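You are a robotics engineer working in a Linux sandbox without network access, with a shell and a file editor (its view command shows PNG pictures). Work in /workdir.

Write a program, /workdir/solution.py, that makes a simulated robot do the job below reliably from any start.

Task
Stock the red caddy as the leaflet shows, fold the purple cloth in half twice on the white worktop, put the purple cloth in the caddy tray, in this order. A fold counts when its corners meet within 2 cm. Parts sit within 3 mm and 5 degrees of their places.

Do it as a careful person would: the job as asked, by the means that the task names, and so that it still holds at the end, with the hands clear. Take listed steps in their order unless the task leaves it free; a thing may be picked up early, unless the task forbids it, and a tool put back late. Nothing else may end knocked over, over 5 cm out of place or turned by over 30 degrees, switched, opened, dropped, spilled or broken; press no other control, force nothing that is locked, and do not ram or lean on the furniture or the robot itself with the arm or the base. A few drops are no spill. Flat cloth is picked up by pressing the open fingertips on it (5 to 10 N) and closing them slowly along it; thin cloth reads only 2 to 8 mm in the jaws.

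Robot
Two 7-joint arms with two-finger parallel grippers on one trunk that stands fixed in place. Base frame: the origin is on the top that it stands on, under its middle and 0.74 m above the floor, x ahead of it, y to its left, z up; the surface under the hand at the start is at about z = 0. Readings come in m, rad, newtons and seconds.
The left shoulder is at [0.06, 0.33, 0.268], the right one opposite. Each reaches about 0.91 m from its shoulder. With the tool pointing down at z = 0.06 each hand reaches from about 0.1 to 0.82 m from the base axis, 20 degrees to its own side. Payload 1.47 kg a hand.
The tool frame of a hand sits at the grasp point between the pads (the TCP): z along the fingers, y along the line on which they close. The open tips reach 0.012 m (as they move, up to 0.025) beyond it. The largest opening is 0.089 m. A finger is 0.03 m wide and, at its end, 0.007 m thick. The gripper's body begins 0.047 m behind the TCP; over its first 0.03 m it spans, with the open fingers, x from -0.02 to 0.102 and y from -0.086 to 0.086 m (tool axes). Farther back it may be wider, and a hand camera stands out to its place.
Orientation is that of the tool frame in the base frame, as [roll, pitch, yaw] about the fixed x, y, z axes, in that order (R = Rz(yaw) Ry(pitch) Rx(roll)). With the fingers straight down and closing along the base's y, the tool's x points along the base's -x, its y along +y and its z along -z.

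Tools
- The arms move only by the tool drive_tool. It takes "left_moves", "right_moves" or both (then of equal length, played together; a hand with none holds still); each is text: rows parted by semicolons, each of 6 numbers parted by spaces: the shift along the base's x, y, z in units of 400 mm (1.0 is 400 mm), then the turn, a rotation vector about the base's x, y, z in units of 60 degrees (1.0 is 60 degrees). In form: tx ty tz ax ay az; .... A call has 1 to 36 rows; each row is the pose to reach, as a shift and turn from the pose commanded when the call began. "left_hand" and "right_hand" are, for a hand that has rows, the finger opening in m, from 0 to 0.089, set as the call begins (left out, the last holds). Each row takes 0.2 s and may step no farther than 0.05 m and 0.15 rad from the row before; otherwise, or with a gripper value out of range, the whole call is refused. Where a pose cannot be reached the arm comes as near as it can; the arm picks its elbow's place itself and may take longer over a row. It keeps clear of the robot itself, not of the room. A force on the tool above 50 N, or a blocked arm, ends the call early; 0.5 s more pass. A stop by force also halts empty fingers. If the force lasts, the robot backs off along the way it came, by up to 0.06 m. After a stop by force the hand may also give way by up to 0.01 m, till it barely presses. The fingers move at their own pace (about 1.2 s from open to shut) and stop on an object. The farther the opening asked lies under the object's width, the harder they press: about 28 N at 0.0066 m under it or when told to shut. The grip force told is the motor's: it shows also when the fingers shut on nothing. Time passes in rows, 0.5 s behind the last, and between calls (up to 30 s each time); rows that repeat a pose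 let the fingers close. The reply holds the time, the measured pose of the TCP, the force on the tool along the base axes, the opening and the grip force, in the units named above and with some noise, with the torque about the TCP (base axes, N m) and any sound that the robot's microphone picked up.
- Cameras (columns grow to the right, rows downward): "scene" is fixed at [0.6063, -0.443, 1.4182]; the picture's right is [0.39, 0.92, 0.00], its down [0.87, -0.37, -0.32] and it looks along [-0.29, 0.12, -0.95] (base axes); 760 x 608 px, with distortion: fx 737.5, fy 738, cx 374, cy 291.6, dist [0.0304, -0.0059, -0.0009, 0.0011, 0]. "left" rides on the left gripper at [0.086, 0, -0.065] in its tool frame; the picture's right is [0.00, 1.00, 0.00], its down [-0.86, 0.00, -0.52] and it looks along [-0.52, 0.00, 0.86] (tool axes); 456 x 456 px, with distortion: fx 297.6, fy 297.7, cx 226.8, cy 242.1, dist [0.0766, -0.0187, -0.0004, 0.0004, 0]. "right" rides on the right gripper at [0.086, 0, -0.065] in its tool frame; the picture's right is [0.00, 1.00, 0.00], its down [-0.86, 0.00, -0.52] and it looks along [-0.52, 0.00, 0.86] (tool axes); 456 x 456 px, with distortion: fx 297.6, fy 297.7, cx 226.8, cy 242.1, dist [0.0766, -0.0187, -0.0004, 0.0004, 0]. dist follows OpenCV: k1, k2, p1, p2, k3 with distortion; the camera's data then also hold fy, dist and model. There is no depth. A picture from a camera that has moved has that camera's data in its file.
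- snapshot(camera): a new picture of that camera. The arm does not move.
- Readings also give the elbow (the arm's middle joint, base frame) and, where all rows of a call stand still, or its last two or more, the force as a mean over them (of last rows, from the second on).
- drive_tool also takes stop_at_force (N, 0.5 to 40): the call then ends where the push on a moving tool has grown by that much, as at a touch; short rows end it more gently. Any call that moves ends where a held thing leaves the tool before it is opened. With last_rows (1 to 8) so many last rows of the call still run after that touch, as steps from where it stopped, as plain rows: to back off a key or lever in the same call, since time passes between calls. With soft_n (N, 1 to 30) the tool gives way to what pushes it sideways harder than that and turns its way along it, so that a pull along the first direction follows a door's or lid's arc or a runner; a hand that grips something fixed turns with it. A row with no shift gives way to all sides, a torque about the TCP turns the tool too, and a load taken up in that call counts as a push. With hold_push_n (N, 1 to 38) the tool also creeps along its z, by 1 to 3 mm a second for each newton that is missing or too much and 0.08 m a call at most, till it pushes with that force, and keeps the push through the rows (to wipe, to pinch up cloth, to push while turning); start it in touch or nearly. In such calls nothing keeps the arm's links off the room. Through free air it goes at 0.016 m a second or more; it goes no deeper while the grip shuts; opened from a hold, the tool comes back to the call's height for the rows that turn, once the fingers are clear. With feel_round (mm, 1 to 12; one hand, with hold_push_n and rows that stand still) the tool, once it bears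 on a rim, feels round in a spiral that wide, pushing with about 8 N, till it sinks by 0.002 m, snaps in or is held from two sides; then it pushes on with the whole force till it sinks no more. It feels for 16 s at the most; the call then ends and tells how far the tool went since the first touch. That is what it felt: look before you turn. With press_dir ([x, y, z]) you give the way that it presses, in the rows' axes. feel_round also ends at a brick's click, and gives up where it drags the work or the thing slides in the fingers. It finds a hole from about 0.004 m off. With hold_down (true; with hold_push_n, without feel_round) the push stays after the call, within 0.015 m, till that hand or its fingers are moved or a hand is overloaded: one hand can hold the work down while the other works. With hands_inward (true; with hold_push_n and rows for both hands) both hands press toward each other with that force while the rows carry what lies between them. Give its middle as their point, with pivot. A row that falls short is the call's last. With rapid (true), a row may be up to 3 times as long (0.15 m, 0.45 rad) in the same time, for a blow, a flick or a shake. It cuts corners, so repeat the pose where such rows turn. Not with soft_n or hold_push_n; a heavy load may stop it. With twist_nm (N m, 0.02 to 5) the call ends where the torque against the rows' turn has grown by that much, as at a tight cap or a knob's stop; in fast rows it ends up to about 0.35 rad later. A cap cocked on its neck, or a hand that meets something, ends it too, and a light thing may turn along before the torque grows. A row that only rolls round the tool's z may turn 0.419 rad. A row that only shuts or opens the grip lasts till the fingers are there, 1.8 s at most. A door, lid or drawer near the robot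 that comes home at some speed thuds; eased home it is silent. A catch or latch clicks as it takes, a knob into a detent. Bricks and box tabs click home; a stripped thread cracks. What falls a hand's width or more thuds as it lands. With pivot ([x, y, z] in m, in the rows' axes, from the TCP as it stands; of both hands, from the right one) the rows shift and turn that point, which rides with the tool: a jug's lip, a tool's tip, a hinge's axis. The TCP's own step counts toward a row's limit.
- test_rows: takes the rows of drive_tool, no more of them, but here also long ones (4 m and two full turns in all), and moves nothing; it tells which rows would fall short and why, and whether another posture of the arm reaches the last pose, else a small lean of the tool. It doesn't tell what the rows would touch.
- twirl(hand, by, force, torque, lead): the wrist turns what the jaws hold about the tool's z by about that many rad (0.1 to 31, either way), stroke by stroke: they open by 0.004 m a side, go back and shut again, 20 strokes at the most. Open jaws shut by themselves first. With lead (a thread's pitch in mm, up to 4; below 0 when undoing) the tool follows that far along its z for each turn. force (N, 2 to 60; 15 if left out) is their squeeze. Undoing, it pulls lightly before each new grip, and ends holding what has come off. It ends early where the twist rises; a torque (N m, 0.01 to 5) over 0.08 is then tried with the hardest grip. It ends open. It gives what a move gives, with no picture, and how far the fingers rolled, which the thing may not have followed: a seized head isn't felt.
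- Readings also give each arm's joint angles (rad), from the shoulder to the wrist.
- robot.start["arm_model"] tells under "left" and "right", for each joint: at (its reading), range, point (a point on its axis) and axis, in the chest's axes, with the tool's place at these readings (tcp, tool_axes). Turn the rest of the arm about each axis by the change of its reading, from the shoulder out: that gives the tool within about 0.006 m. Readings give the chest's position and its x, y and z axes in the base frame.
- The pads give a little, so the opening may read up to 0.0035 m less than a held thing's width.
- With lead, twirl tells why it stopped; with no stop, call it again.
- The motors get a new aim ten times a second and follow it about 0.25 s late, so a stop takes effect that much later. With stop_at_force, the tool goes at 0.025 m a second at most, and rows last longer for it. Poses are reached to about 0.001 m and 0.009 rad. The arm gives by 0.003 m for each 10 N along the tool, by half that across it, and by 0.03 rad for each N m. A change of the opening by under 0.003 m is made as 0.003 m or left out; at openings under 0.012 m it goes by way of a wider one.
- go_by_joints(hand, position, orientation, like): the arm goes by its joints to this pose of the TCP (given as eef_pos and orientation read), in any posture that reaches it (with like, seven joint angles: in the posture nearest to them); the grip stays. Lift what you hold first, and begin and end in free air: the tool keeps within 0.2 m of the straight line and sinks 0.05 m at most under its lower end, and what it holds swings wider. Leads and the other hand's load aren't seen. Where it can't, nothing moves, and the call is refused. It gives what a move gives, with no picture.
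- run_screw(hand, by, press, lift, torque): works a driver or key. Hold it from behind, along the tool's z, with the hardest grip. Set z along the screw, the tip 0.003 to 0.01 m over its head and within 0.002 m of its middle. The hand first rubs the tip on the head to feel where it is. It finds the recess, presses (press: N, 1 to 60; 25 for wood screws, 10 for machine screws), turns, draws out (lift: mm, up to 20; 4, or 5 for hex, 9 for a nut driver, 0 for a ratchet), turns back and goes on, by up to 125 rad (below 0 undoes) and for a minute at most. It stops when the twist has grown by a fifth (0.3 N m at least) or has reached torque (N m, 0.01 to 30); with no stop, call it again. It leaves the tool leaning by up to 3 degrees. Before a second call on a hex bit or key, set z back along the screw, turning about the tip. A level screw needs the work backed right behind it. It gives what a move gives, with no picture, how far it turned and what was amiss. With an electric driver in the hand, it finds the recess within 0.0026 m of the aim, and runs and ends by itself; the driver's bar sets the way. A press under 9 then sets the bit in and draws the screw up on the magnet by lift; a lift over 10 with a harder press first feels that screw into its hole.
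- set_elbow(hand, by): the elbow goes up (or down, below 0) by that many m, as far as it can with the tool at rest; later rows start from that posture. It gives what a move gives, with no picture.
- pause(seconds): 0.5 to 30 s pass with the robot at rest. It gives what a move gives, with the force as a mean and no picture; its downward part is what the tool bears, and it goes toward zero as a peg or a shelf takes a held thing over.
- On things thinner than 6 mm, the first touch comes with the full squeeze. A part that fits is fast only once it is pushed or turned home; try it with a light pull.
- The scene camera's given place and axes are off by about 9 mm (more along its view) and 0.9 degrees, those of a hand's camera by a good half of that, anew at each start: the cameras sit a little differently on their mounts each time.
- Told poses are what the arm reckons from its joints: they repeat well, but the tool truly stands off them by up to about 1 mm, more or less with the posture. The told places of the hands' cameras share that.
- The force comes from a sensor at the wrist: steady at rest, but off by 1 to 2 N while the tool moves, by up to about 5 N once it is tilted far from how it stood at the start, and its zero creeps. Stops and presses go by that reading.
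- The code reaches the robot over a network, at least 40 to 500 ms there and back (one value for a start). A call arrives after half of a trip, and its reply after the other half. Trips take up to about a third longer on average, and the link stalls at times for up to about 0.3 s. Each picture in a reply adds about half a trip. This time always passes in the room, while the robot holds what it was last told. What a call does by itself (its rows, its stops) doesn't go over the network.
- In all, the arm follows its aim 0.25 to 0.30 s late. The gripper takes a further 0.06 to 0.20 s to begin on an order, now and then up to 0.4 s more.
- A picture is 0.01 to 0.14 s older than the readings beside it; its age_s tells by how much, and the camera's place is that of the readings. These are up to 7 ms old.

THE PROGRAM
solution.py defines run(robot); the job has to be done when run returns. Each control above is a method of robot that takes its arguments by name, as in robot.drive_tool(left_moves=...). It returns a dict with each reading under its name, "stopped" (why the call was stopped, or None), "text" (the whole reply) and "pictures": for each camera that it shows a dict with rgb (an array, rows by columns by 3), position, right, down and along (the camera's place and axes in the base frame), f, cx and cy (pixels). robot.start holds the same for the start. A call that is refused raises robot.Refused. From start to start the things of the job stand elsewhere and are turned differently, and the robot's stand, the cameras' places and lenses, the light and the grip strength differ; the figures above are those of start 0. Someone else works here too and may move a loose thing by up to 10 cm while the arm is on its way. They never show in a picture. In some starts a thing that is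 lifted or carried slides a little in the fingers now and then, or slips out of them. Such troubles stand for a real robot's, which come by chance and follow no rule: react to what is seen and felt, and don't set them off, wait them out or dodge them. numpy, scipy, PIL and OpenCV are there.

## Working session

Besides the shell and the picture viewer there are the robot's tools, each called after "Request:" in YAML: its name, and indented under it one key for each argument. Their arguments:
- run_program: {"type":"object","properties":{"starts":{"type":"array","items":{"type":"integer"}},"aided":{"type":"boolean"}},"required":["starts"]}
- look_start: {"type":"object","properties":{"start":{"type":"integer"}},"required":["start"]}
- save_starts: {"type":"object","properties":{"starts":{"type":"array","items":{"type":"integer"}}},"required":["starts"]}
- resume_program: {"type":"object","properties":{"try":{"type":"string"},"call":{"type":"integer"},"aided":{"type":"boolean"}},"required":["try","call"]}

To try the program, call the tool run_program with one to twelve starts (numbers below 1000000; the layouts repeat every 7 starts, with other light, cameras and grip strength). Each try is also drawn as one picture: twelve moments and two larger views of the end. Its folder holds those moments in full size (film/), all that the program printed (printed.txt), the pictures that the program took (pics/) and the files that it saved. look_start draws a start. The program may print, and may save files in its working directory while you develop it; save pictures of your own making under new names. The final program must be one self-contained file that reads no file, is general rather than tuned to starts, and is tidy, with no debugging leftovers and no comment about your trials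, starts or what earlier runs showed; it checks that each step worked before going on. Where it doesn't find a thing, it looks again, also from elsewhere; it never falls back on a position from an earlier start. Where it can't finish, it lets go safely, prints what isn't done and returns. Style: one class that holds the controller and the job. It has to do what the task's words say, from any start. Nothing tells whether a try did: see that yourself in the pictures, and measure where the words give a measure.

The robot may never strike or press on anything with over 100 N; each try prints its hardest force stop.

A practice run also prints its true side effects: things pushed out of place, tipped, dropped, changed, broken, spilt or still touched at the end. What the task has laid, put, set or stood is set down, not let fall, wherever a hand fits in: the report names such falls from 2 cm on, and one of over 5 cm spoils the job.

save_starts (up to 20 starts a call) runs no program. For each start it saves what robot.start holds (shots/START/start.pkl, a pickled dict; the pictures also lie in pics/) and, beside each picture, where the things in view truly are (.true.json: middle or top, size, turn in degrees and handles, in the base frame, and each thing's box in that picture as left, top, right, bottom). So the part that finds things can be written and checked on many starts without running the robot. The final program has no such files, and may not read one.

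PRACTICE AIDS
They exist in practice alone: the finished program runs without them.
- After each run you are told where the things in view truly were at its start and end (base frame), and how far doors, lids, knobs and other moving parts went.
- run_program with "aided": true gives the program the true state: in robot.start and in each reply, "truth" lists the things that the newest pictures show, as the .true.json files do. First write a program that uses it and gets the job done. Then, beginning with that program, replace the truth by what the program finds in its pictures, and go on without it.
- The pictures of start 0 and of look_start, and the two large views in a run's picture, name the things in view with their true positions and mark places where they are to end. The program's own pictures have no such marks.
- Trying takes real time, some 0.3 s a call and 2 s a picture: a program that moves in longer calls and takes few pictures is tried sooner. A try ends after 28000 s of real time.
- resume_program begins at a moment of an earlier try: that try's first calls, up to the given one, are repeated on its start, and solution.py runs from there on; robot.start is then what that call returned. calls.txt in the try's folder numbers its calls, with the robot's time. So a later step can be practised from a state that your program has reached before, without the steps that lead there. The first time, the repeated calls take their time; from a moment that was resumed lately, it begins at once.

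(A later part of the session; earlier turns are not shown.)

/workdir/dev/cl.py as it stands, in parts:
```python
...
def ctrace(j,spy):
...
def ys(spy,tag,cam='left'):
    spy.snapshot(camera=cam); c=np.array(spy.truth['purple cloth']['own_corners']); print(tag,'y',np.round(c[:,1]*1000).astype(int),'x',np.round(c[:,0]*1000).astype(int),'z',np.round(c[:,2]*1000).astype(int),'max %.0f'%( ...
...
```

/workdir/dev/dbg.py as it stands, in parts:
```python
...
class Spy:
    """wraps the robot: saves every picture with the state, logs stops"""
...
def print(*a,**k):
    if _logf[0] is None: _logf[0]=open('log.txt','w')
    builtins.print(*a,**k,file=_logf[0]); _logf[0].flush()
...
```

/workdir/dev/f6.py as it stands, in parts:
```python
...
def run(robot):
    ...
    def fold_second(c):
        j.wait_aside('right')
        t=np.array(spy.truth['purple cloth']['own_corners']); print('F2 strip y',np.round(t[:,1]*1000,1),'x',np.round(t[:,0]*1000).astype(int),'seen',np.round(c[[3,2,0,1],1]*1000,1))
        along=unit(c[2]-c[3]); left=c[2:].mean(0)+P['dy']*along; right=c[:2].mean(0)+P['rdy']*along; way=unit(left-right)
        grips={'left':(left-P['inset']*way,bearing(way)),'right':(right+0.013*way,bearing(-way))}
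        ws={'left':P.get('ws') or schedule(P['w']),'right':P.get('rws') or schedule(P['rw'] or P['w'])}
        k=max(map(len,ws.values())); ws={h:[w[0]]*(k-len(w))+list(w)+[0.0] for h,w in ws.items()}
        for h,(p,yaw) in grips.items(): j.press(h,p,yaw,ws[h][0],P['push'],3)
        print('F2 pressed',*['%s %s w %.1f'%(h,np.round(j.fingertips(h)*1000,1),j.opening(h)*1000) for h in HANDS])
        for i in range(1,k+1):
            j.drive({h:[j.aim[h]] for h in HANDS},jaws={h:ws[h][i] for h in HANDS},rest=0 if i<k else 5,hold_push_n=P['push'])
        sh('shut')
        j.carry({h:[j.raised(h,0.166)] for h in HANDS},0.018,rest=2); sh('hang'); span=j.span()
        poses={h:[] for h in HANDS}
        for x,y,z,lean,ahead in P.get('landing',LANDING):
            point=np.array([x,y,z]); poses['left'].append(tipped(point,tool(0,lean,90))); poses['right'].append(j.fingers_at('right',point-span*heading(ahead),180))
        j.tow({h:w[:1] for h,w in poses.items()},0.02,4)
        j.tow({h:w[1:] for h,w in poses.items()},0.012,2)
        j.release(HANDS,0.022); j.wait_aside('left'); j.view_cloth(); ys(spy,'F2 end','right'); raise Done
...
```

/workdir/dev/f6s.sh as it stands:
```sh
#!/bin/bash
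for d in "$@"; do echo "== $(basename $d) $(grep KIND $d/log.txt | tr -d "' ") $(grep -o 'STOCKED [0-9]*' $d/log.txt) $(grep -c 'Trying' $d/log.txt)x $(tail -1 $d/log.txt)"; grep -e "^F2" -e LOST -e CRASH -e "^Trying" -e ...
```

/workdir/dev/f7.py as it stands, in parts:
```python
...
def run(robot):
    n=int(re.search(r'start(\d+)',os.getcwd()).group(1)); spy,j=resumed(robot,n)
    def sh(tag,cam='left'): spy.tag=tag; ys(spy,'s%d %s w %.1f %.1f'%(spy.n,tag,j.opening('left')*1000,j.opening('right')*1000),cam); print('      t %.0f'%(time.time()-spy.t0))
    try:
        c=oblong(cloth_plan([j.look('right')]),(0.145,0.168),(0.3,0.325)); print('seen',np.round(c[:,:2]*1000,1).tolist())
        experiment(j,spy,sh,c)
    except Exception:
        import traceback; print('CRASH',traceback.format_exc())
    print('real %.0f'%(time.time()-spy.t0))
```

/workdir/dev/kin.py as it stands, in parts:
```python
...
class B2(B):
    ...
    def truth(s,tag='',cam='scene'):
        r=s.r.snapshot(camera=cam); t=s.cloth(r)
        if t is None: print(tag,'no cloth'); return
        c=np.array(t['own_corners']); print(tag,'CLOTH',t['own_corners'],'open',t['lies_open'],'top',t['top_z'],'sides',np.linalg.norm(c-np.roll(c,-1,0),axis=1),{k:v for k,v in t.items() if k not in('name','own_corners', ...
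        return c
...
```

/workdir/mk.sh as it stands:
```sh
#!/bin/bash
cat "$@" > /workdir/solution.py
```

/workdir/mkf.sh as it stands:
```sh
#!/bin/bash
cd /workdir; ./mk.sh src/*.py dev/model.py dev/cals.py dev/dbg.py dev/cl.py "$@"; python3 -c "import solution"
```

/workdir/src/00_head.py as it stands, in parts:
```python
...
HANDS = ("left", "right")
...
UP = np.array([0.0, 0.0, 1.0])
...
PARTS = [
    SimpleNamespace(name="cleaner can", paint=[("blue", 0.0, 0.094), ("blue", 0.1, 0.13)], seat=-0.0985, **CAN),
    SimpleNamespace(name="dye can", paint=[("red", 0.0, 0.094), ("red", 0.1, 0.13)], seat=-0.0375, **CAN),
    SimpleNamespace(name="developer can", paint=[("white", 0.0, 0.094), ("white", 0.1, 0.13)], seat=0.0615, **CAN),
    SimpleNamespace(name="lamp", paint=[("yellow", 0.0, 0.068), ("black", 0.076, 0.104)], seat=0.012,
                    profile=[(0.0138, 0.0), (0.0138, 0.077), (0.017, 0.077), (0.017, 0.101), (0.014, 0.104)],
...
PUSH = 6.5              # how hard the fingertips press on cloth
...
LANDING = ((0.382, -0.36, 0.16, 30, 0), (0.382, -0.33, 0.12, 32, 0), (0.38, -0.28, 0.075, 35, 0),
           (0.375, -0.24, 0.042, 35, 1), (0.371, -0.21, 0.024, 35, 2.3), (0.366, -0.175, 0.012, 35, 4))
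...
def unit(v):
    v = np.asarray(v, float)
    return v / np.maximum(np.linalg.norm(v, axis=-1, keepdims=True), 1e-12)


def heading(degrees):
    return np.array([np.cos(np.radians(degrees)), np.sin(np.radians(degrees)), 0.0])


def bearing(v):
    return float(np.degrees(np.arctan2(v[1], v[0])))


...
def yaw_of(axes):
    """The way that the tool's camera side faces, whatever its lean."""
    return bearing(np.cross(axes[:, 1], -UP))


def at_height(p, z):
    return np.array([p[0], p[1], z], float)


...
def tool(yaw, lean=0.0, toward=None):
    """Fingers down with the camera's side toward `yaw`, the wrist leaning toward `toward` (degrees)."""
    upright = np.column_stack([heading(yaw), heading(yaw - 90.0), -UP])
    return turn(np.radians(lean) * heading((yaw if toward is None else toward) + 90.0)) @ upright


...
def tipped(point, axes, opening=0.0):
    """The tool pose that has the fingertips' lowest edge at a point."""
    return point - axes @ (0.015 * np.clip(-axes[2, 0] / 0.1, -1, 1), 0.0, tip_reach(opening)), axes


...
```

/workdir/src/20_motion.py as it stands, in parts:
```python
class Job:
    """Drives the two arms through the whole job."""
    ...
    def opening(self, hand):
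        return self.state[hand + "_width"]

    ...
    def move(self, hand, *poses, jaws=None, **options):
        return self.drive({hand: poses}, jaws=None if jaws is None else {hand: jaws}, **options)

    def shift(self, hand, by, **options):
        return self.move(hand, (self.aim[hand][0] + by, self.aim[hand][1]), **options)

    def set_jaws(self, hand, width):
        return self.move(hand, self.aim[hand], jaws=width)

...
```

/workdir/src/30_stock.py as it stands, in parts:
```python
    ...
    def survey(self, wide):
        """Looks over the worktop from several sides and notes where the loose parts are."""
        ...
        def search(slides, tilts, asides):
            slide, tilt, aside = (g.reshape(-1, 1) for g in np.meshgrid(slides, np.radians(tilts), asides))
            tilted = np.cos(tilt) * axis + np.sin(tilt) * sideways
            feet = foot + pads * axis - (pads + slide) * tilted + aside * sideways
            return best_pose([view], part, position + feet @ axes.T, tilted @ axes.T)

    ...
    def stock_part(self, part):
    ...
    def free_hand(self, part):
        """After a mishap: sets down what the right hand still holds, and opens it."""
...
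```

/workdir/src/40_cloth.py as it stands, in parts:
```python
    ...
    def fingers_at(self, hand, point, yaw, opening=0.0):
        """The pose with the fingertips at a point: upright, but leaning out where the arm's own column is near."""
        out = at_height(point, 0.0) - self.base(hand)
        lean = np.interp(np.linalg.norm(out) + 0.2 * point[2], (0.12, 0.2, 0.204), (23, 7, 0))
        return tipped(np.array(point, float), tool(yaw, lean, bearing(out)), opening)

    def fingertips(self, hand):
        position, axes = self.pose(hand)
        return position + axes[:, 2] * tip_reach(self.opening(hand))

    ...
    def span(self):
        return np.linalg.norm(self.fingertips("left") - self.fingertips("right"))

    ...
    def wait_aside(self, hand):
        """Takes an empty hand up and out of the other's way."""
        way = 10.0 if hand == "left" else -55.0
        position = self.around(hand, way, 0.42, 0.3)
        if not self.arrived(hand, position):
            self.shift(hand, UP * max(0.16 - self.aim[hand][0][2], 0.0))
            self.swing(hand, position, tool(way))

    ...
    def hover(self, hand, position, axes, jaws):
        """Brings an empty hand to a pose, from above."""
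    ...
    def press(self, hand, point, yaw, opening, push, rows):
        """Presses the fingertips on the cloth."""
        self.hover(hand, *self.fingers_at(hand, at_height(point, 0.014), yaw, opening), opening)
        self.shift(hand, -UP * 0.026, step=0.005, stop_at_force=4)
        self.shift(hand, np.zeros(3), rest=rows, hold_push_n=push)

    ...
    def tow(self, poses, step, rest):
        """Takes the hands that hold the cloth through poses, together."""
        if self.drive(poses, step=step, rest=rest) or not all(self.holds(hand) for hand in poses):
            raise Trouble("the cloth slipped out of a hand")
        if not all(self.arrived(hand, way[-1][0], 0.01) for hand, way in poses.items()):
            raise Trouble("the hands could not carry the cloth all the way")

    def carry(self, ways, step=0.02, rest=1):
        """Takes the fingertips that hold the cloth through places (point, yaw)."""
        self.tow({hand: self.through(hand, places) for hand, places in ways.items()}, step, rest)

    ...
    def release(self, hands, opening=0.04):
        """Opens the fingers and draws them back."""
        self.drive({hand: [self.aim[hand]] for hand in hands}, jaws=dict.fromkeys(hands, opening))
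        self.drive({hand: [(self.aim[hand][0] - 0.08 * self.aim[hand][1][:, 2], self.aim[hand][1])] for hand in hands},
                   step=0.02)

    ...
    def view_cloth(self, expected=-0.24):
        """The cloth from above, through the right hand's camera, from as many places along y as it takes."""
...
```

View /workdir/v/a.png

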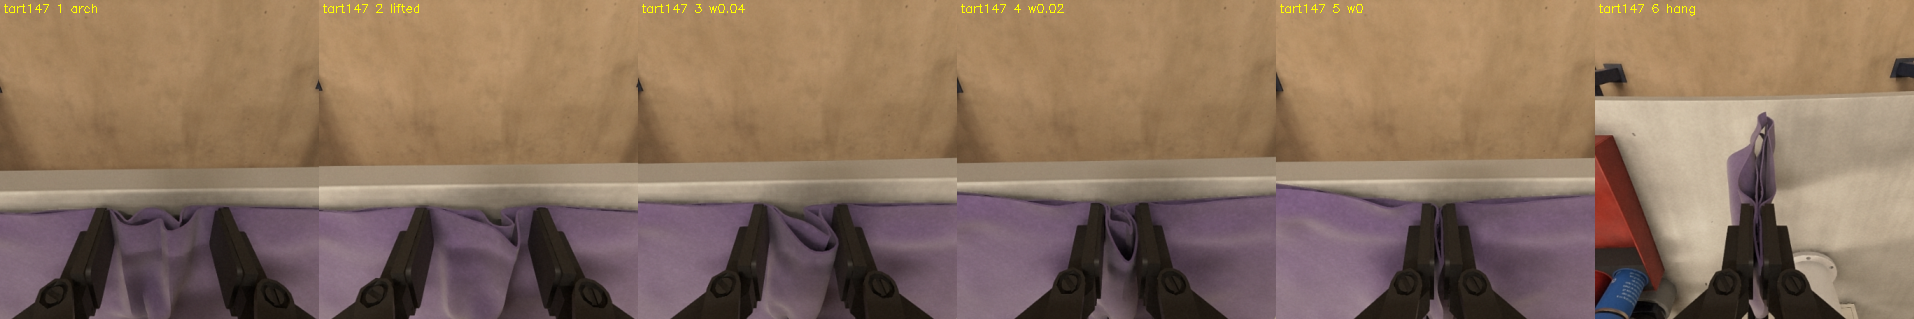

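```bash
cd /workdir; cat > dev/f8.py <<'E'
import os,re
class Done(Exception): pass
def schedule(w):
    out=[w,w-0.0035]
    while out[-1]>0.0195: out.append(out[-1]-min(0.005+0.001*len(out),0.008))
    return [x for x in out if x>0.015]+[0.012]
def run(robot):
    n=int(re.search(r'start(\d+)',os.getcwd()).group(1)); P=dict(kind='walk',ss=(13,56,99,142),mode='h',last=None,w=0.04,z=0.006,dy=-0.001,dy0=0.0,lift=0.06,push=PUSH); P.update(KINDS[(n-BASE)//7])
    spy=Spy(robot); j=Job(spy); spy.limit=1100; print('KIND',KINDS[(n-BASE)//7])
    ctrace(j,spy)
    def st2():
        j.survey(wide=False)
        for attempt in range(5):
            try:
                if attempt: j.free_hand(PARTS[0]); j.survey(wide=True)
                j.stock_part(PARTS[0]); break
            except Trouble as e: print('stock',e)
        j.stocked=list(PARTS); j.loose={}
        print('STOCKED',spy.last['time_s'],'real %.0f'%(time.time()-spy.t0),{h:[np.round(j.white[h],1).tolist(),np.round(j.mount[h],5).tolist(),np.round(j.caddy,5).tolist()] for h in HANDS})
    j.stock=st2
    def sh(tag): spy.tag=tag; ys(spy,'F2 s%d '%spy.n+tag+' w %.1f %.1f'%(j.opening('left')*1000,j.opening('right')*1000))
    lm=j.lift_by_midline
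    def lm2(*a):
        r=lm(*a); sh('hang1'); return r
    j.lift_by_midline=lm2
    def nip(h,p,yaw,mode,w,z=None):
        if mode=='p':
            j.press(h,p,yaw,w,P['push'],3)
            for x in schedule(w)[1:]+[0.0]: j.shift(h,np.zeros(3),jaws=x,rest=0 if x else 5,hold_push_n=P['push'])
        else:
            j.hover(h,*j.fingers_at(h,at_height(p,z or P['z']),yaw),w)
            j.set_jaws(h,0.0)
    def fold_second(c):
        j.wait_aside('right')
        t=np.array(spy.truth['purple cloth']['own_corners']); print('F2 strip y',np.round(t[:,1]*1000,1),'x',np.round(t[:,0]*1000).astype(int),'seen',np.round(c[[3,2,0,1],1]*1000,1))
        along=unit(c[2]-c[3]); left=c[2:].mean(0)+P['dy']*along; right=c[:2].mean(0)+P['dy0']*along; way=unit(left-right); L=np.linalg.norm(left-right)
        if P['kind']=='walk':
            ws=[]
            for k,s in enumerate(P['ss']):
                end=k==len(P['ss'])-1
                p=left-0.013*way if end else right+way*s/1000
                if k:
                    j.set_jaws('left',P['w']); j.shift('left',UP*0.012)
                    j.move('left',j.fingers_at('left',at_height(p,0.018),bearing(way),P['w']),step=0.02)
                nip('left',p,bearing(way),'p' if k==0 else (P['last'] or P['mode']) if end else P['mode'],0.046 if k==0 else P['w'])
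                spy.tag='s%d'%s; spy.snapshot(camera='left'); ws.append(round(j.opening('left')*1000,1))
            print('F2 walk',ws)
            nip('right',right+0.013*way,bearing(-way),P['last'] or P['mode'],P['w'])
        else:
            nip('right',right+0.013*way,bearing(-way),'p',0.046)
            back=L-np.sqrt(L*L-P['lift']**2)
            j.carry({'right':[(at_height(right+0.013*way,P['lift']),bearing(-way))]},0.01,rest=2)
            p=left-(0.006+back)*way
            j.hover('left',*j.fingers_at('left',at_height(p,0.06),bearing(way),P['w']),P['w']); sh('arch')
            nip('left',p,bearing(way),P['mode'],P['w'])
        sh('shut')
        j.carry({h:[(at_height(j.fingertips(h),0.169),yaw_of(j.aim[h][1]))] for h in HANDS},0.018,rest=2); sh('hang'); span=j.span()
        poses={h:[] for h in HANDS}
        for x,y,z,lean,ahead in P.get('landing',LANDING):
            point=np.array([x,y,z]); poses['left'].append(tipped(point,tool(0,lean,90))); poses['right'].append(j.fingers_at('right',point-span*heading(ahead),180))
        j.tow({h:w[:1] for h,w in poses.items()},0.02,4)
        j.tow({h:w[1:] for h,w in poses.items()},0.012,2)
        j.release(HANDS,0.022); j.wait_aside('left'); j.view_cloth(); ys(spy,'F2 end','right'); raise Done
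    def fs(c):
        try: fold_second(c)
        except Trouble as e: print('F2 TROUBLE',e); raise Done
    j.fold_second=fs
    sp=j.spread; cnt=[0]
    def sp2(*a):
        cnt[0]+=1
        if cnt[0]>1: print('LOST'); raise Done
        return sp(*a)
    j.spread=sp2
    try: j.run()
    except Done: pass
    except TimeoutError as e: print('GAVE UP',e)
    except Exception:
        import traceback; print('CRASH',traceback.format_exc())
    print('real %.0f'%(time.time()-spy.t0))
E
cat > dev/p8.py <<'E'
BASE=1005
KINDS=[dict(),dict(last='p'),dict(mode='p',w=0.046),dict(ss=(13,78,142)),dict(ss=(13,78,142),mode='p',w=0.046),dict(ss=(13,45,77,110,142),w=0.034),
dict(dy=0.003),dict(dy=-0.005),dict(kind='arch',lift=0.06,mode='p',w=0.046,dy=-0.003),dict(kind='arch',lift=0.08,mode='p',w=0.046,dy=-0.004),dict(kind='arch',lift=0.09,w=0.06,z=0.012,dy=-0.004),dict(mode='p',w=0.046,dy=0.003)]
E
./mkf.sh dev/p8.py dev/f8.py; python3 -c "print(1005%7,[1005+7*k for k in range(12)])"
```

```text
4 [1005, 1012, 1019, 1026, 1033, 1040, 1047, 1054, 1061, 1068, 1075, 1082]
```

Request:
run_program:
  starts: [1005,1012,1019,1026,1033,1040,1047,1054,1061,1068,1075,1082]
  aided: true

```text
start 1005: the program ran to its end; ended at 334 s after 187 calls; force stops 0; side effects: none; picture: runs/093_start1005/film.png
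truly, at the start (base frame, m): cleaner can middle [0.342, -0.459, 0.067], turned 99.0 degrees; dye can middle [0.081, -0.7, 0.067], turned 114.0 degrees; developer can middle [0.011, -0.541, 0.067], turned 148.0 degrees; pocket lamp middle [0.145, -0.571, 0.052], turned 84.0 degrees; marking crayon middle [0.195, -0.607, 0.043], turned 69.0 degrees; purple cloth middle [0.227, -0.266, 0.019], its own corners [[0.198, -0.319, 0.001], [0.143, -0.22, 0.001], [0.334, -0.243, 0.001], [0.223, -0.389, 0.002]], 28% lying open; white worktop top [0.044, -0.24, 0.0], turned 90.0 degrees; caddy tray top [0.255, 0.095, 0.004], turned 90.0 degrees; clipboard middle [-0.148, -0.73, 0.009], turned 94.0 degrees; red caddy middle [0.217, 0.095, 0.021], turned 90.0 degrees
truly, at the end (base frame, m): cleaner can middle [0.107, -0.002, 0.071], turned 136.0 degrees; dye can middle [0.081, -0.7, 0.067], turned 114.0 degrees; developer can middle [0.011, -0.541, 0.067], turned 148.0 degrees; pocket lamp middle [0.145, -0.571, 0.052], turned 84.0 degrees; marking crayon middle [0.195, -0.607, 0.043], turned 69.0 degrees; purple cloth middle [0.304, -0.238, 0.004], its own corners [[0.379, -0.32, 0.003], [0.363, -0.306, 0.001], [0.386, -0.301, 0.001], [0.385, -0.305, 0.004]], 26% lying open; white worktop top [0.044, -0.24, 0.0], turned 90.0 degrees; caddy tray top [0.255, 0.095, 0.004], turned 90.0 degrees; red caddy middle [0.217, 0.095, 0.021], turned 90.0 degrees

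start 1012: the program ran to its end; ended at 406 s after 192 calls; force stops 0; side effects: wiping cloth is still touched; picture: runs/093_start1012/film.png
truly, at the start (base frame, m): cleaner can middle [0.342, -0.459, 0.067], turned 99.0 degrees; dye can middle [0.081, -0.7, 0.067], turned 114.0 degrees; developer can middle [0.011, -0.541, 0.067], turned 148.0 degrees; pocket lamp middle [0.145, -0.571, 0.052], turned 84.0 degrees; marking crayon middle [0.195, -0.607, 0.043], turned 69.0 degrees; purple cloth middle [0.227, -0.266, 0.019], its own corners [[0.198, -0.319, 0.001], [0.143, -0.22, 0.001], [0.334, -0.242, 0.001], [0.223, -0.389, 0.002]], 28% lying open; white worktop top [0.044, -0.24, 0.0], turned 90.0 degrees; caddy tray top [0.254, 0.095, 0.004], turned 90.0 degrees; clipboard middle [-0.148, -0.73, 0.009], turned 94.0 degrees
truly, at the end (base frame, m): cleaner can middle [0.107, -0.003, 0.071], turned 142.0 degrees; developer can middle [0.011, -0.541, 0.067], turned 148.0 degrees; purple cloth middle [0.291, -0.245, 0.006], its own corners [[0.317, -0.353, 0.004], [0.312, -0.348, 0.001], [0.37, -0.306, 0.003], [0.383, -0.304, 0.002]], 28% lying open; white worktop top [0.044, -0.24, 0.0], turned 90.0 degrees; caddy tray top [0.255, 0.095, 0.004], turned 90.0 degrees; red caddy middle [0.217, 0.095, 0.021], turned 90.0 degrees; leaflet middle [-0.191, -0.223, 0.133], turned 84.0 degrees

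start 1019: the program ran to its end; ended at 367 s after 215 calls; force stops 0; side effects: none; picture: runs/093_start1019/film.png
truly, at the start (base frame, m): cleaner can middle [0.342, -0.459, 0.067], turned 99.0 degrees; dye can middle [0.081, -0.7, 0.067], turned 114.0 degrees; developer can middle [0.011, -0.541, 0.067], turned 148.0 degrees; pocket lamp middle [0.145, -0.571, 0.052], turned 84.0 degrees; marking crayon middle [0.195, -0.607, 0.043], turned 69.0 degrees; purple cloth middle [0.227, -0.266, 0.019], its own corners [[0.198, -0.319, 0.001], [0.143, -0.22, 0.001], [0.334, -0.243, 0.001], [0.223, -0.389, 0.002]], 28% lying open; white worktop top [0.044, -0.24, 0.0], turned 90.0 degrees; caddy tray top [0.255, 0.095, 0.004], turned 90.0 degrees; red caddy middle [0.217, 0.095, 0.021], turned 90.0 degrees; clipboard middle [-0.148, -0.73, 0.009], turned 94.0 degrees
truly, at the end (base frame, m): cleaner can middle [0.107, -0.002, 0.071], turned 141.0 degrees; dye can middle [0.081, -0.7, 0.067], turned 114.0 degrees; developer can middle [0.011, -0.541, 0.067], turned 148.0 degrees; pocket lamp middle [0.145, -0.571, 0.052], turned 84.0 degrees; marking crayon middle [0.195, -0.607, 0.043], turned 69.0 degrees; purple cloth middle [0.298, -0.226, 0.004], its own corners [[0.36, -0.32, 0.005], [0.36, -0.314, 0.001], [0.372, -0.294, 0.001], [0.366, -0.307, 0.008]], 27% lying open; white worktop top [0.044, -0.24, 0.0], turned 90.0 degrees; caddy tray top [0.255, 0.095, 0.004], turned 90.0 degrees; red caddy middle [0.217, 0.095, 0.021], turned 90.0 degrees

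start 1026: the program ran to its end; ended at 347 s after 182 calls; force stops 0; side effects: none; picture: runs/093_start1026/film.png
truly, at the start (base frame, m): cleaner can middle [0.342, -0.459, 0.067], turned 99.0 degrees; dye can middle [0.081, -0.7, 0.067], turned 114.0 degrees; developer can middle [0.011, -0.541, 0.067], turned 148.0 degrees; pocket lamp middle [0.145, -0.571, 0.052], turned 84.0 degrees; marking crayon middle [0.195, -0.607, 0.043], turned 69.0 degrees; purple cloth middle [0.227, -0.266, 0.019], its own corners [[0.198, -0.319, 0.001], [0.143, -0.22, 0.001], [0.334, -0.242, 0.001], [0.223, -0.389, 0.002]], 28% lying open; white worktop top [0.044, -0.24, 0.0], turned 90.0 degrees; caddy tray top [0.254, 0.095, 0.004], turned 90.0 degrees; red caddy middle [0.217, 0.095, 0.021], turned 90.0 degrees; clipboard middle [-0.148, -0.73, 0.009], turned 94.0 degrees
truly, at the end (base frame, m): cleaner can middle [0.107, -0.004, 0.071], turned 142.0 degrees; dye can middle [0.081, -0.7, 0.067], turned 114.0 degrees; developer can middle [0.011, -0.541, 0.067], turned 148.0 degrees; pocket lamp middle [0.145, -0.571, 0.052], turned 84.0 degrees; marking crayon middle [0.195, -0.607, 0.043], turned 69.0 degrees; purple cloth middle [0.312, -0.238, 0.006], its own corners [[0.391, -0.318, 0.005], [0.387, -0.314, 0.001], [0.403, -0.272, 0.001], [0.386, -0.314, 0.006]], 26% lying open; white worktop top [0.044, -0.24, 0.0], turned 90.0 degrees; caddy tray top [0.254, 0.095, 0.004], turned 90.0 degrees; red caddy middle [0.217, 0.095, 0.021], turned 90.0 degrees

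start 1033: the program ran to its end; ended at 353 s after 191 calls; force stops 0; side effects: wiping cloth is still touched; picture: runs/093_start1033/film.png
truly, at the start (base frame, m): cleaner can middle [0.342, -0.459, 0.067], turned 99.0 degrees; dye can middle [0.081, -0.7, 0.067], turned 114.0 degrees; developer can middle [0.011, -0.541, 0.067], turned 148.0 degrees; pocket lamp middle [0.145, -0.571, 0.052], turned 84.0 degrees; marking crayon middle [0.195, -0.607, 0.043], turned 69.0 degrees; purple cloth middle [0.227, -0.266, 0.019], its own corners [[0.198, -0.319, 0.001], [0.143, -0.22, 0.001], [0.334, -0.242, 0.001], [0.223, -0.389, 0.002]], 28% lying open; white worktop top [0.044, -0.24, 0.0], turned 90.0 degrees; caddy tray top [0.254, 0.095, 0.004], turned 90.0 degrees; clipboard middle [-0.148, -0.73, 0.009], turned 94.0 degrees; red caddy middle [0.217, 0.095, 0.021], turned 90.0 degrees
truly, at the end (base frame, m): cleaner can middle [0.107, -0.003, 0.071], turned 142.0 degrees; dye can middle [0.081, -0.7, 0.067], turned 114.0 degrees; developer can middle [0.011, -0.541, 0.067], turned 148.0 degrees; pocket lamp middle [0.145, -0.571, 0.052], turned 84.0 degrees; marking crayon middle [0.195, -0.607, 0.043], turned 69.0 degrees; purple cloth middle [0.316, -0.24, 0.005], its own corners [[0.377, -0.383, 0.002], [0.375, -0.109, 0.007], [0.378, -0.103, 0.01], [0.38, -0.373, 0.002]], 41% lying open; white worktop top [0.044, -0.24, 0.0], turned 90.0 degrees; caddy tray top [0.254, 0.095, 0.004], turned 90.0 degrees; red caddy middle [0.217, 0.095, 0.021], turned 90.0 degrees; leaflet middle [-0.191, -0.223, 0.133], turned 84.0 degrees

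start 1040: the program ran to its end; ended at 357 s after 195 calls; force stops 0; side effects: none; picture: runs/093_start1040/film.png
truly, at the start (base frame, m): cleaner can middle [0.342, -0.459, 0.067], turned 99.0 degrees; dye can middle [0.081, -0.7, 0.067], turned 114.0 degrees; developer can middle [0.011, -0.541, 0.067], turned 148.0 degrees; pocket lamp middle [0.145, -0.571, 0.052], turned 84.0 degrees; marking crayon middle [0.195, -0.607, 0.043], turned 69.0 degrees; purple cloth middle [0.227, -0.266, 0.019], its own corners [[0.198, -0.319, 0.001], [0.143, -0.22, 0.001], [0.334, -0.243, 0.001], [0.223, -0.389, 0.002]], 28% lying open; white worktop top [0.044, -0.24, 0.0], turned 90.0 degrees; caddy tray top [0.255, 0.095, 0.004], turned 90.0 degrees; clipboard middle [-0.148, -0.73, 0.009], turned 94.0 degrees; red caddy middle [0.217, 0.095, 0.021], turned 90.0 degrees
truly, at the end (base frame, m): cleaner can middle [0.107, -0.003, 0.071], turned 137.0 degrees; dye can middle [0.081, -0.7, 0.067], turned 114.0 degrees; developer can middle [0.011, -0.541, 0.067], turned 148.0 degrees; pocket lamp middle [0.145, -0.571, 0.052], turned 84.0 degrees; marking crayon middle [0.195, -0.607, 0.043], turned 69.0 degrees; purple cloth middle [0.303, -0.236, 0.004], its own corners [[0.375, -0.321, 0.007], [0.369, -0.318, 0.001], [0.385, -0.297, 0.001], [0.383, -0.305, 0.008]], 27% lying open; white worktop top [0.044, -0.24, 0.0], turned 90.0 degrees; caddy tray top [0.255, 0.095, 0.004], turned 90.0 degrees; red caddy middle [0.217, 0.095, 0.021], turned 90.0 degrees

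start 1047: the program ran to its end; ended at 366 s after 196 calls; force stops 0; side effects: none; picture: runs/093_start1047/film.png
truly, at the start (base frame, m): cleaner can middle [0.342, -0.459, 0.067], turned 99.0 degrees; dye can middle [0.081, -0.7, 0.067], turned 114.0 degrees; developer can middle [0.011, -0.541, 0.067], turned 148.0 degrees; pocket lamp middle [0.145, -0.571, 0.052], turned 84.0 degrees; marking crayon middle [0.195, -0.607, 0.043], turned 69.0 degrees; purple cloth middle [0.227, -0.266, 0.019], its own corners [[0.198, -0.319, 0.001], [0.143, -0.22, 0.001], [0.334, -0.243, 0.001], [0.223, -0.389, 0.002]], 28% lying open; white worktop top [0.044, -0.24, 0.0], turned 90.0 degrees; caddy tray top [0.255, 0.095, 0.004], turned 90.0 degrees; clipboard middle [-0.148, -0.73, 0.009], turned 94.0 degrees; red caddy middle [0.217, 0.095, 0.021], turned 90.0 degrees
truly, at the end (base frame, m): cleaner can middle [0.107, -0.003, 0.071], turned 142.0 degrees; dye can middle [0.081, -0.7, 0.067], turned 114.0 degrees; developer can middle [0.011, -0.541, 0.067], turned 148.0 degrees; pocket lamp middle [0.145, -0.571, 0.052], turned 84.0 degrees; marking crayon middle [0.195, -0.607, 0.043], turned 69.0 degrees; purple cloth middle [0.315, -0.237, 0.005], its own corners [[0.393, -0.334, 0.001], [0.359, -0.31, 0.001], [0.37, -0.3, 0.001], [0.401, -0.324, 0.002]], 29% lying open; white worktop top [0.044, -0.24, 0.0], turned 90.0 degrees; caddy tray top [0.255, 0.095, 0.004], turned 90.0 degrees; red caddy middle [0.217, 0.095, 0.021], turned 90.0 degrees

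start 1054: the program ran to its end; ended at 372 s after 172 calls; force stops 0; side effects: wiping cloth is still touched; picture: runs/093_start1054/film.png
truly, at the start (base frame, m): cleaner can middle [0.342, -0.459, 0.067], turned 99.0 degrees; dye can middle [0.081, -0.7, 0.067], turned 114.0 degrees; developer can middle [0.011, -0.541, 0.067], turned 148.0 degrees; pocket lamp middle [0.145, -0.571, 0.052], turned 84.0 degrees; marking crayon middle [0.195, -0.607, 0.043], turned 69.0 degrees; purple cloth middle [0.227, -0.266, 0.019], its own corners [[0.198, -0.319, 0.001], [0.143, -0.22, 0.001], [0.334, -0.243, 0.001], [0.223, -0.389, 0.002]], 28% lying open; white worktop top [0.044, -0.24, 0.0], turned 90.0 degrees; caddy tray top [0.255, 0.095, 0.004], turned 90.0 degrees; clipboard middle [-0.148, -0.73, 0.009], turned 94.0 degrees; red caddy middle [0.217, 0.095, 0.021], turned 90.0 degrees
truly, at the end (base frame, m): cleaner can middle [0.107, -0.003, 0.071], turned 143.0 degrees; dye can middle [0.081, -0.7, 0.067], turned 114.0 degrees; developer can middle [0.011, -0.541, 0.067], turned 148.0 degrees; pocket lamp middle [0.145, -0.571, 0.052], turned 84.0 degrees; marking crayon middle [0.195, -0.607, 0.043], turned 69.0 degrees; purple cloth middle [0.316, -0.228, 0.004], its own corners [[0.376, -0.382, 0.001], [0.397, -0.094, 0.006], [0.398, -0.095, 0.008], [0.386, -0.366, 0.003]], 46% lying open; white worktop top [0.044, -0.24, 0.0], turned 90.0 degrees; caddy tray top [0.255, 0.095, 0.004], turned 90.0 degrees; red caddy middle [0.217, 0.095, 0.021], turned 90.0 degrees; leaflet middle [-0.191, -0.223, 0.133], turned 84.0 degrees

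start 1061: the program ran to its end; ended at 389 s after 178 calls; force stops 0; side effects: none; picture: runs/093_start1061/film.png
truly, at the start (base frame, m): cleaner can middle [0.342, -0.459, 0.067], turned 99.0 degrees; dye can middle [0.081, -0.7, 0.067], turned 114.0 degrees; developer can middle [0.011, -0.541, 0.067], turned 148.0 degrees; pocket lamp middle [0.145, -0.571, 0.052], turned 84.0 degrees; marking crayon middle [0.195, -0.607, 0.043], turned 69.0 degrees; purple cloth middle [0.227, -0.266, 0.019], its own corners [[0.198, -0.319, 0.001], [0.143, -0.22, 0.001], [0.334, -0.242, 0.001], [0.223, -0.389, 0.002]], 28% lying open; white worktop top [0.044, -0.24, 0.0], turned 90.0 degrees; caddy tray top [0.254, 0.095, 0.004], turned 90.0 degrees; clipboard middle [-0.148, -0.73, 0.009], turned 94.0 degrees; red caddy middle [0.217, 0.095, 0.021], turned 90.0 degrees
truly, at the end (base frame, m): cleaner can middle [0.108, -0.003, 0.071], turned 142.0 degrees; dye can middle [0.081, -0.7, 0.067], turned 114.0 degrees; developer can middle [0.011, -0.541, 0.067], turned 148.0 degrees; pocket lamp middle [0.145, -0.571, 0.052], turned 84.0 degrees; marking crayon middle [0.195, -0.607, 0.043], turned 69.0 degrees; purple cloth middle [0.314, -0.23, 0.004], its own corners [[0.405, -0.295, 0.006], [0.404, -0.276, 0.001], [0.409, -0.271, 0.001], [0.405, -0.279, 0.006]], 27% lying open; white worktop top [0.044, -0.24, 0.0], turned 90.0 degrees; caddy tray top [0.254, 0.095, 0.004], turned 90.0 degrees; red caddy middle [0.217, 0.095, 0.021], turned 90.0 degrees

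start 1068: the program ran to its end; ended at 326 s after 171 calls; force stops 0; side effects: wiping cloth is still touched; picture: runs/093_start1068/film.png
truly, at the start (base frame, m): cleaner can middle [0.342, -0.459, 0.067], turned 99.0 degrees; dye can middle [0.081, -0.7, 0.067], turned 114.0 degrees; developer can middle [0.011, -0.541, 0.067], turned 148.0 degrees; pocket lamp middle [0.145, -0.571, 0.052], turned 84.0 degrees; marking crayon middle [0.195, -0.607, 0.043], turned 69.0 degrees; purple cloth middle [0.227, -0.266, 0.019], its own corners [[0.198, -0.319, 0.001], [0.143, -0.22, 0.001], [0.334, -0.243, 0.001], [0.223, -0.389, 0.002]], 28% lying open; white worktop top [0.044, -0.24, 0.0], turned 90.0 degrees; caddy tray top [0.255, 0.095, 0.004], turned 90.0 degrees; clipboard middle [-0.148, -0.73, 0.009], turned 94.0 degrees; red caddy middle [0.217, 0.095, 0.021], turned 90.0 degrees
truly, at the end (base frame, m): cleaner can middle [0.108, -0.002, 0.071], turned 136.0 degrees; dye can middle [0.081, -0.7, 0.067], turned 114.0 degrees; developer can middle [0.011, -0.541, 0.067], turned 148.0 degrees; pocket lamp middle [0.145, -0.571, 0.052], turned 84.0 degrees; marking crayon middle [0.195, -0.607, 0.043], turned 69.0 degrees; purple cloth middle [0.321, -0.224, 0.009], its own corners [[0.412, -0.277, 0.011], [0.409, -0.271, 0.002], [0.414, -0.266, 0.001], [0.395, -0.265, 0.008]], 23% lying open; caddy tray top [0.255, 0.095, 0.004], turned 90.0 degrees; red caddy middle [0.217, 0.095, 0.021], turned 90.0 degrees; leaflet middle [-0.191, -0.223, 0.133], turned 84.0 degrees

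start 1075: the program ran to its end; ended at 314 s after 172 calls; force stops 0; side effects: none; picture: runs/093_start1075/film.png
truly, at the start (base frame, m): cleaner can middle [0.342, -0.459, 0.067], turned 99.0 degrees; dye can middle [0.081, -0.7, 0.067], turned 114.0 degrees; developer can middle [0.011, -0.541, 0.067], turned 148.0 degrees; pocket lamp middle [0.145, -0.571, 0.052], turned 84.0 degrees; marking crayon middle [0.195, -0.607, 0.043], turned 69.0 degrees; purple cloth middle [0.227, -0.266, 0.019], its own corners [[0.198, -0.319, 0.001], [0.143, -0.22, 0.001], [0.334, -0.242, 0.001], [0.223, -0.389, 0.002]], 28% lying open; white worktop top [0.044, -0.24, 0.0], turned 90.0 degrees; caddy tray top [0.254, 0.095, 0.004], turned 90.0 degrees; clipboard middle [-0.148, -0.73, 0.009], turned 94.0 degrees; red caddy middle [0.217, 0.095, 0.021], turned 90.0 degrees
truly, at the end (base frame, m): cleaner can middle [0.108, -0.002, 0.071], turned 141.0 degrees; dye can middle [0.081, -0.7, 0.067], turned 114.0 degrees; developer can middle [0.011, -0.541, 0.067], turned 148.0 degrees; pocket lamp middle [0.145, -0.571, 0.052], turned 84.0 degrees; marking crayon middle [0.195, -0.607, 0.043], turned 69.0 degrees; purple cloth middle [0.327, -0.213, 0.013], its own corners [[0.383, -0.277, 0.001], [0.365, -0.26, 0.001], [0.372, -0.257, 0.001], [0.385, -0.272, 0.003]], 21% lying open; white worktop top [0.044, -0.24, 0.0], turned 90.0 degrees; caddy tray top [0.255, 0.095, 0.004], turned 90.0 degrees; red caddy middle [0.217, 0.095, 0.021], turned 90.0 degrees

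start 1082: the program ran to its end; ended at 531 s after 254 calls; force stops 0; side effects: wiping cloth is still touched; picture: runs/093_start1082/film.png
truly, at the start (base frame, m): cleaner can middle [0.342, -0.459, 0.067], turned 99.0 degrees; dye can middle [0.081, -0.7, 0.067], turned 114.0 degrees; developer can middle [0.011, -0.541, 0.067], turned 148.0 degrees; pocket lamp middle [0.145, -0.571, 0.052], turned 84.0 degrees; marking crayon middle [0.195, -0.607, 0.043], turned 69.0 degrees; purple cloth middle [0.227, -0.266, 0.019], its own corners [[0.198, -0.319, 0.001], [0.143, -0.22, 0.001], [0.334, -0.242, 0.001], [0.223, -0.389, 0.002]], 28% lying open; white worktop top [0.044, -0.24, 0.0], turned 90.0 degrees; caddy tray top [0.254, 0.095, 0.004], turned 90.0 degrees; clipboard middle [-0.148, -0.73, 0.009], turned 94.0 degrees; red caddy middle [0.217, 0.095, 0.021], turned 90.0 degrees
truly, at the end (base frame, m): cleaner can middle [0.108, -0.003, 0.071], turned -144.0 degrees; dye can middle [0.081, -0.7, 0.067], turned 114.0 degrees; developer can middle [0.011, -0.541, 0.067], turned 148.0 degrees; pocket lamp middle [0.145, -0.571, 0.052], turned 84.0 degrees; marking crayon middle [0.195, -0.607, 0.043], turned 69.0 degrees; purple cloth middle [0.317, -0.231, 0.002], its own corners [[0.38, -0.395, 0.001], [0.393, -0.081, 0.005], [0.395, -0.075, 0.006], [0.382, -0.389, 0.003]], 50% lying open; white worktop top [0.044, -0.24, 0.0], turned 90.0 degrees; caddy tray top [0.255, 0.095, 0.004], turned 90.0 degrees; red caddy middle [0.217, 0.095, 0.021], turned 90.0 degrees; leaflet middle [-0.191, -0.223, 0.133], turned 84.0 degrees
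```

```bash
cd /workdir; X="pressed" dev/f6s.sh runs/093_*
```

```text
== 093_start1005 KIND{} STOCKED 79 0x real 923
  s24 hang1 w 2.7 2.7 y [-395  -86  -80 -391] x [343 319 320 354] z [24 23 23 26] max 316
  strip y [-394.  -84.  -78. -391.] x [394 401 403 394] seen [-392.4  -79.  -386.8  -73.7]
  walk [4.7, 3.9, 3.5, 3.9]
  s30 shut w 3.9 3.9 y [-378 -100 -103 -368] x [383 391 399 389] z [1 5 6 1] max 278
  s31 hang w 3.5 3.9 y [-240 -229 -234 -236] x [385 380 395 394] z [19 23 34 35] max 20
  end y [-320 -306 -301 -305] x [379 363 386 385] z [3 1 1 4] max 24
== 093_start1012 KIND{last:p} STOCKED 98 0x real 1103
  s24 hang1 w 2.8 2.8 y [-396  -89  -82 -388] x [352 320 319 351] z [25 23 23 23] max 316
  strip y [-394.  -82.  -76. -386.] x [393 397 399 395] seen [-392.2  -74.  -386.2  -74. ]
  walk [3.8, 3.8, 3.8, 10.9]
  s30 shut w 10.9 3.8 y [-373  -94  -91 -364] x [384 386 387 388] z [1 5 7 3] max 282
  s31 hang w 10.9 3.8 y [-237 -218 -227 -239] x [338 340 379 395] z [ 1  9 29 41] max 70
== 093_start1019 KIND{mode:p,w:0.046} STOCKED 78 0x real 1076
  s24 hang1 w 2.3 2.7 y [-395  -87  -83 -391] x [350 321 323 352] z [24 22 23 24] max 313
  strip y [-394.  -84.  -82. -390.] x [394 402 404 395] seen [-390.5  -79.2 -387.5  -72.2]
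  walk [5.1, 3.9, 3.9, 3.5]
  s30 shut w 3.5 3.5 y [-371 -102 -106 -366] x [368 379 386 372] z [1 5 6 2] max 269
  s31 hang w 3.5 3.5 y [-241 -230 -232 -240] x [378 374 386 386] z [25 30 45 40] max 23
  end y [-320 -314 -294 -307] x [360 360 372 366] z [5 1 1 8] max 29
== 093_start1026 KIND{ss:(13,78,142)} STOCKED 85 0x real 1035
  s24 hang1 w 2.7 2.7 y [-413 -103  -94 -407] x [348 341 348 349] z [24 20 21 24] max 319
  strip y [-392.  -82.  -76. -386.] x [393 399 401 395] seen [-391.9  -76.7 -387.3  -73.9]
  walk [3.7, 3.7, 4.4]
  s29 shut w 4.4 3.7 y [-378  -96 -105 -372] x [399 404 416 401] z [1 6 8 2] max 282
  s30 hang w 4.1 3.7 y [-239 -228 -230 -238] x [395 391 407 397] z [18 21 35 26] max 23
  end y [-318 -314 -272 -314] x [391 387 403 386] z [5 1 1 6] max 48
== 093_start1033 KIND{ss:(13,78,142),mode:p,w:0.046} STOCKED 85 0x real 1110
  s24 hang1 w 2.3 2.7 y [-409 -100  -92 -407] x [342 328 330 343] z [24 21 21 26] max 317
  strip y [-394.  -81.  -76. -391.] x [394 393 398 393] seen [-391.   -75.  -387.1  -75. ]
  walk [7.1, 10.1, 9.7]
== 093_start1040 KIND{ss:(13,45,77,110,142),w:0.034} STOCKED 86 0x real 1059
  s24 hang1 w 2.4 2.4 y [-422 -113 -104 -418] x [350 327 327 350] z [24 22 22 23] max 319
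  strip y [-393.  -82.  -77. -389.] x [393 398 401 396] seen [-392.9  -77.5 -389.1  -74.3]
  walk [4.3, 8.0, 9.9, 9.7, 3.6]
  s31 shut w 3.6 4.3 y [-380  -98 -103 -366] x [381 386 395 385] z [2 5 9 3] max 282
  s32 hang w 3.6 4.3 y [-238 -226 -229 -237] x [382 379 395 387] z [19 23 36 35] max 23
  end y [-321 -318 -297 -305] x [375 369 385 383] z [7 1 1 8] max 27
== 093_start1047 KIND{dy:0.003} STOCKED 96 0x real 1074
  s25 hang1 w 2.9 2.3 y [-417 -110 -101 -414] x [351 348 356 352] z [24 23 23 24] max 316
  strip y [-394.  -83.  -76. -389.] x [393 396 399 396] seen [-392.   -77.1 -387.   -74.8]
  walk [3.6, 3.1, 3.9, 2.9]
  s31 shut w 2.9 1.6 y [-392  -98 -101 -387] x [375 370 377 382] z [1 6 6 1] max 294
  s32 hang w 2.9 1.6 y [-240 -221 -224 -250] x [402 369 376 409] z [ 5 32 39 17] max 52
  end y [-334 -310 -300 -324] x [393 359 370 401] z [1 1 1 2] max 44
== 093_start1054 KIND{dy:-0.005} STOCKED 98 0x real 1121
  s24 hang1 w 2.6 2.3 y [-415 -108  -97 -410] x [359 322 334 369] z [24 22 23 26] max 319
  strip y [-395.  -82.  -77. -390.] x [391 396 397 392] seen [-394.   -78.1 -388.1  -75.7]
  walk [3.6, 3.3, 2.0, 9.6]
== 093_start1061 KIND{kind:arch,lift:0.06,mode:p,w:0.046,dy:-0.003} STOCKED 98 0x real 1067
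  s24 hang1 w 2.8 2.8 y [-409 -101  -95 -405] x [344 319 324 345] z [24 22 22 24] max 315
  strip y [-393.  -82.  -78. -388.] x [394 399 401 395] seen [-391.7  -76.4 -386.2  -74.5]
  s26 arch w 45.6 3.7 y [-376 -102  -98 -370] x [370 374 375 372] z [1 6 8 2] max 278
  s27 shut w 11.2 3.7 y [-360 -120 -117 -353] x [377 382 384 380] z [1 6 8 2] max 243
  s28 hang w 11.2 3.7 y [-218 -214 -207 -225] x [395 398 401 397] z [40 56 57 55] max 21
  end y [-295 -276 -271 -279] x [405 404 409 405] z [6 1 1 6] max 25
== 093_start1068 KIND{kind:arch,lift:0.08,mode:p,w:0.046,dy:-0.004} STOCKED 84 0x real 1177
  s24 hang1 w 2.9 2.4 y [-409  -99  -91 -403] x [351 341 348 351] z [23 22 23 23] max 318
  strip y [-392.  -80.  -74. -386.] x [393 395 398 396] seen [-390.6  -75.4 -387.6  -73.8]
  s26 arch w 45.6 3.6 y [-372 -108 -102 -366] x [349 357 359 352] z [1 6 8 2] max 270
  s27 shut w 8.9 3.6 y [-354 -126 -120 -347] x [357 365 367 361] z [1 6 8 2] max 234
  s28 hang w 4.8 3.6 y [-260 -248 -249 -253] x [383 386 390 377] z [50 54 52 66] max 20
== 093_start1075 KIND{kind:arch,lift:0.09,w:0.06,z:0.012,dy:-0.004} STOCKED 76 0x real 925
  s24 hang1 w 2.9 2.9 y [-393  -86  -80 -386] x [351 316 316 352] z [25 22 22 25] max 315
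  strip y [-395.  -84.  -79. -389.] x [393 400 402 394] seen [-390.9  -78.  -386.2  -74.2]
  s26 arch w 59.5 3.6 y [-367 -113 -108 -362] x [349 338 337 351] z [1 5 7 3] max 259
  s27 shut w 6.5 3.6 y [-335 -135 -132 -329] x [360 346 347 363] z [1 5 7 3] max 204
  s28 hang w 6.5 3.6 y [-209 -204 -202 -211] x [361 349 345 366] z [69 75 74 82] max 24
  end y [-277 -260 -257 -272] x [383 365 372 385] z [1 1 1 3] max 25
== 093_start1082 KIND{mode:p,w:0.046,dy:0.003} STOCKED 299 0x real 1103
  s54 hang1 w 2.7 2.7 y [-391  -82  -77 -384] x [347 320 320 347] z [23 22 22 23] max 315
  strip y [-392.  -81.  -76. -386.] x [396 401 402 397] seen [-391.4  -76.6 -388.4  -74.4]
```

```bash
cd /workdir; ls -t dev | head -70 | tr '\n' ' '; echo; ls runs | sed 's/_start.*//' | uniq -c | awk '{printf "%s:%s ",$2,$1}'; echo; for r in $(ls runs | awk -F_ '$1>=40 && $1<=75' | awk -F_ '!s[$1]++'); do echo "$r: $(grep -c . runs/$r/log.txt 2>/dev/null) $(grep -o "KIND.*" runs/$r/log.txt 2>/dev/null | head -1 | cut -c1-60) | $(tail -2 runs/$r/log.txt 2>/dev/null | head -1 | cut -c1-130)"; done
```

```text
p8.py f8.py x.py f7.py cals.py p6.py f6s.sh f6.py f4.py p4.py rs.sh c26.py p26.py cl.py p22.py c25.py 40_cloth_onehand.py f2s.sh p5.py f5.py c22.py c24.py c23.py last.sh c21.py p21.py q2.py sum.py c20.py p20.py c19.py p19.py addcals.sh f2.py f3.py p17.py t18.sh c18.py q1.py t17.sh c17.py c15.py c16.py c14.py cg.sh f1.py 40_cloth_old.py crop.py c13.py tips.py c12.py c11.py c7.py c9.py zoom.py c10.py c8.py c6.py c5.py c4.py cv.py c3.py c2.py dbg.py c1.py e10.py pics.py t7.py t6.py lg.sh 
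002:1 003:1 004:1 005:1 006:1 007:1 008:1 009:1 010:4 011:12 012:3 013:7 014:9 015:6 016:7 017:6 018:1 019:1 020:1 021:1 022:1 023:1 024:1 025:1 026:1 027:1 028:1 029:1 030:1 031:1 032:1 033:1 034:1 035:1 036:1 037:1 038:1 039:1 040:1 041:1 042:1 043:6 044:1 045:1 046:1 047:1 048:1 049:1 050:1 051:1 052:6 053:1 054:1 055:1 056:1 057:1 058:1 059:1 060:8 061:1 062:1 063:1 064:1 065:1 066:1 067:1 068:1 069:1 070:8 071:1 072:1 073:11 074:12 075:1 076:1 077:1 078:1 079:1 080:1 081:1 082:12 083:1 084:1 085:1 086:1 087:12 088:12 089:12 090:12 091:1 092:1 093:12 
040_start27: 8  |     01:167 02:62 03:258 12:155 13:420 23:270
041_start27: 55  | GAVE UP dev limit
042_start27: 20  | 0.0027 [ 0.3545 -0.206   0.0832]
043_start47: 107  | GAVE UP dev limit
044_start52: 19  | [441 s11] up 0.075 [[341, -263, 1], [336, -243, 1], [366, -234, 15], [368, -242, 24]] open 0.07 top 0.186
045_start52: 14  | [453 s10] released [[388, -231, 4], [385, -223, 1], [391, -214, 1], [387, -229, 6]] open 0.25 top 0.018
046_start52: 19  | [451 s5] released [[390, -344, 4], [388, -331, 1], [391, -319, 1], [386, -357, 1]] open 0.21 top 0.031
047_start52: 19  | (-0.065, 0.003) y [-210 -205 -193 -210] x [393 390 394 393] z [4 1 1 6] max 18
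048_start52: 10  | (-0.085, 0.008) y [-263 -241 -220 -214] x [309 284 384 388] z [15  3  3  5] max 107
049_start52: 2  | 1 y -0.270 x 0.398 0.04 7 0 w3.2 z 0.0276
050_start52: 18  | 17 y -0.238 x 0.379 0.03 7 0 w9.7 z 0.0280
051_start27: 26  | GAVE UP first trouble
052_start53: 74  | GAVE UP dev limit
053_start52: 11  | released y [-272 -202 -224 -222] x [269 252 369 388] z [1 1 3 1] max 137
054_start52: 16  | released y [-290 -286 -273 -289] x [392 387 392 390] z [5 1 4 7] max 17
055_start52:   | 
056_start52:   | 
057_start52: 12  | released y [-280 -270 -257 -280] x [386 380 387 384] z [2 1 1 4] max 23
058_start52: 7  | released y [-285 -278 -269 -285] x [381 377 382 380] z [4 1 1 6] max 17
059_start52: 7  | released y [-312 -310 -304 -308] x [409 400 402 405] z [7 1 1 8] max 12
060_start60: 31  | GAVE UP spread after fold
061_start65: 4  | [ 0.3855 -0.2364  0.0026]
062_start65: 8  | released y [-319 -303 -296 -300] x [385 383 388 394] z [4 1 1 8] max 23
063_start65: 4  | L pinched 0.0056 y [-395  -86  -83 -388] x [402 400 403 405] z [1 5 7 2] max 312
064_start65: 5  | pinched y [-378 -113 -110 -369] x [386 405 407 392] z [1 5 7 2] max 269
065_start65: 5  | pinched y [-371 -107 -104 -362] x [392 396 398 394] z [1 6 8 3] max 267
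066_start65: 9  | released y [-318 -315 -307 -306] x [396 388 392 400] z [7 1 1 9] max 17
067_start65: 9  | released y [-318 -304 -294 -299] x [387 382 388 396] z [3 1 1 7] max 24
068_start65: 9  | released y [-318 -317 -309 -306] x [395 388 390 400] z [7 1 1 9] max 18
069_start65: 9  | released y [-241 -236 -231 -225] x [418 367 385 421] z [2 1 1 1] max 55
070_start61: 23  | GAVE UP spread after fold
071_start74: 28  |      pinch right [ 354 -363    0] yaw 53 w 2.0
072_start0: 37  | 45 [9, 5, 6]
073_start75: 75 KIND ('lay_out', 2, 'left') | GAVE UP dev limit
074_start86: 66 KIND ('lay_out', 2, 'left') X -0.036 0.165 | Giving up: the cloth was not found. Not done: fold the cloth twice and put it in the tray.
075_start96: 4  | [460 s2] bitten [[393, -390, 1], [396, -87, 5], [396, -80, 9], [398, -383, 2]] open 0.48 top 0.013
```

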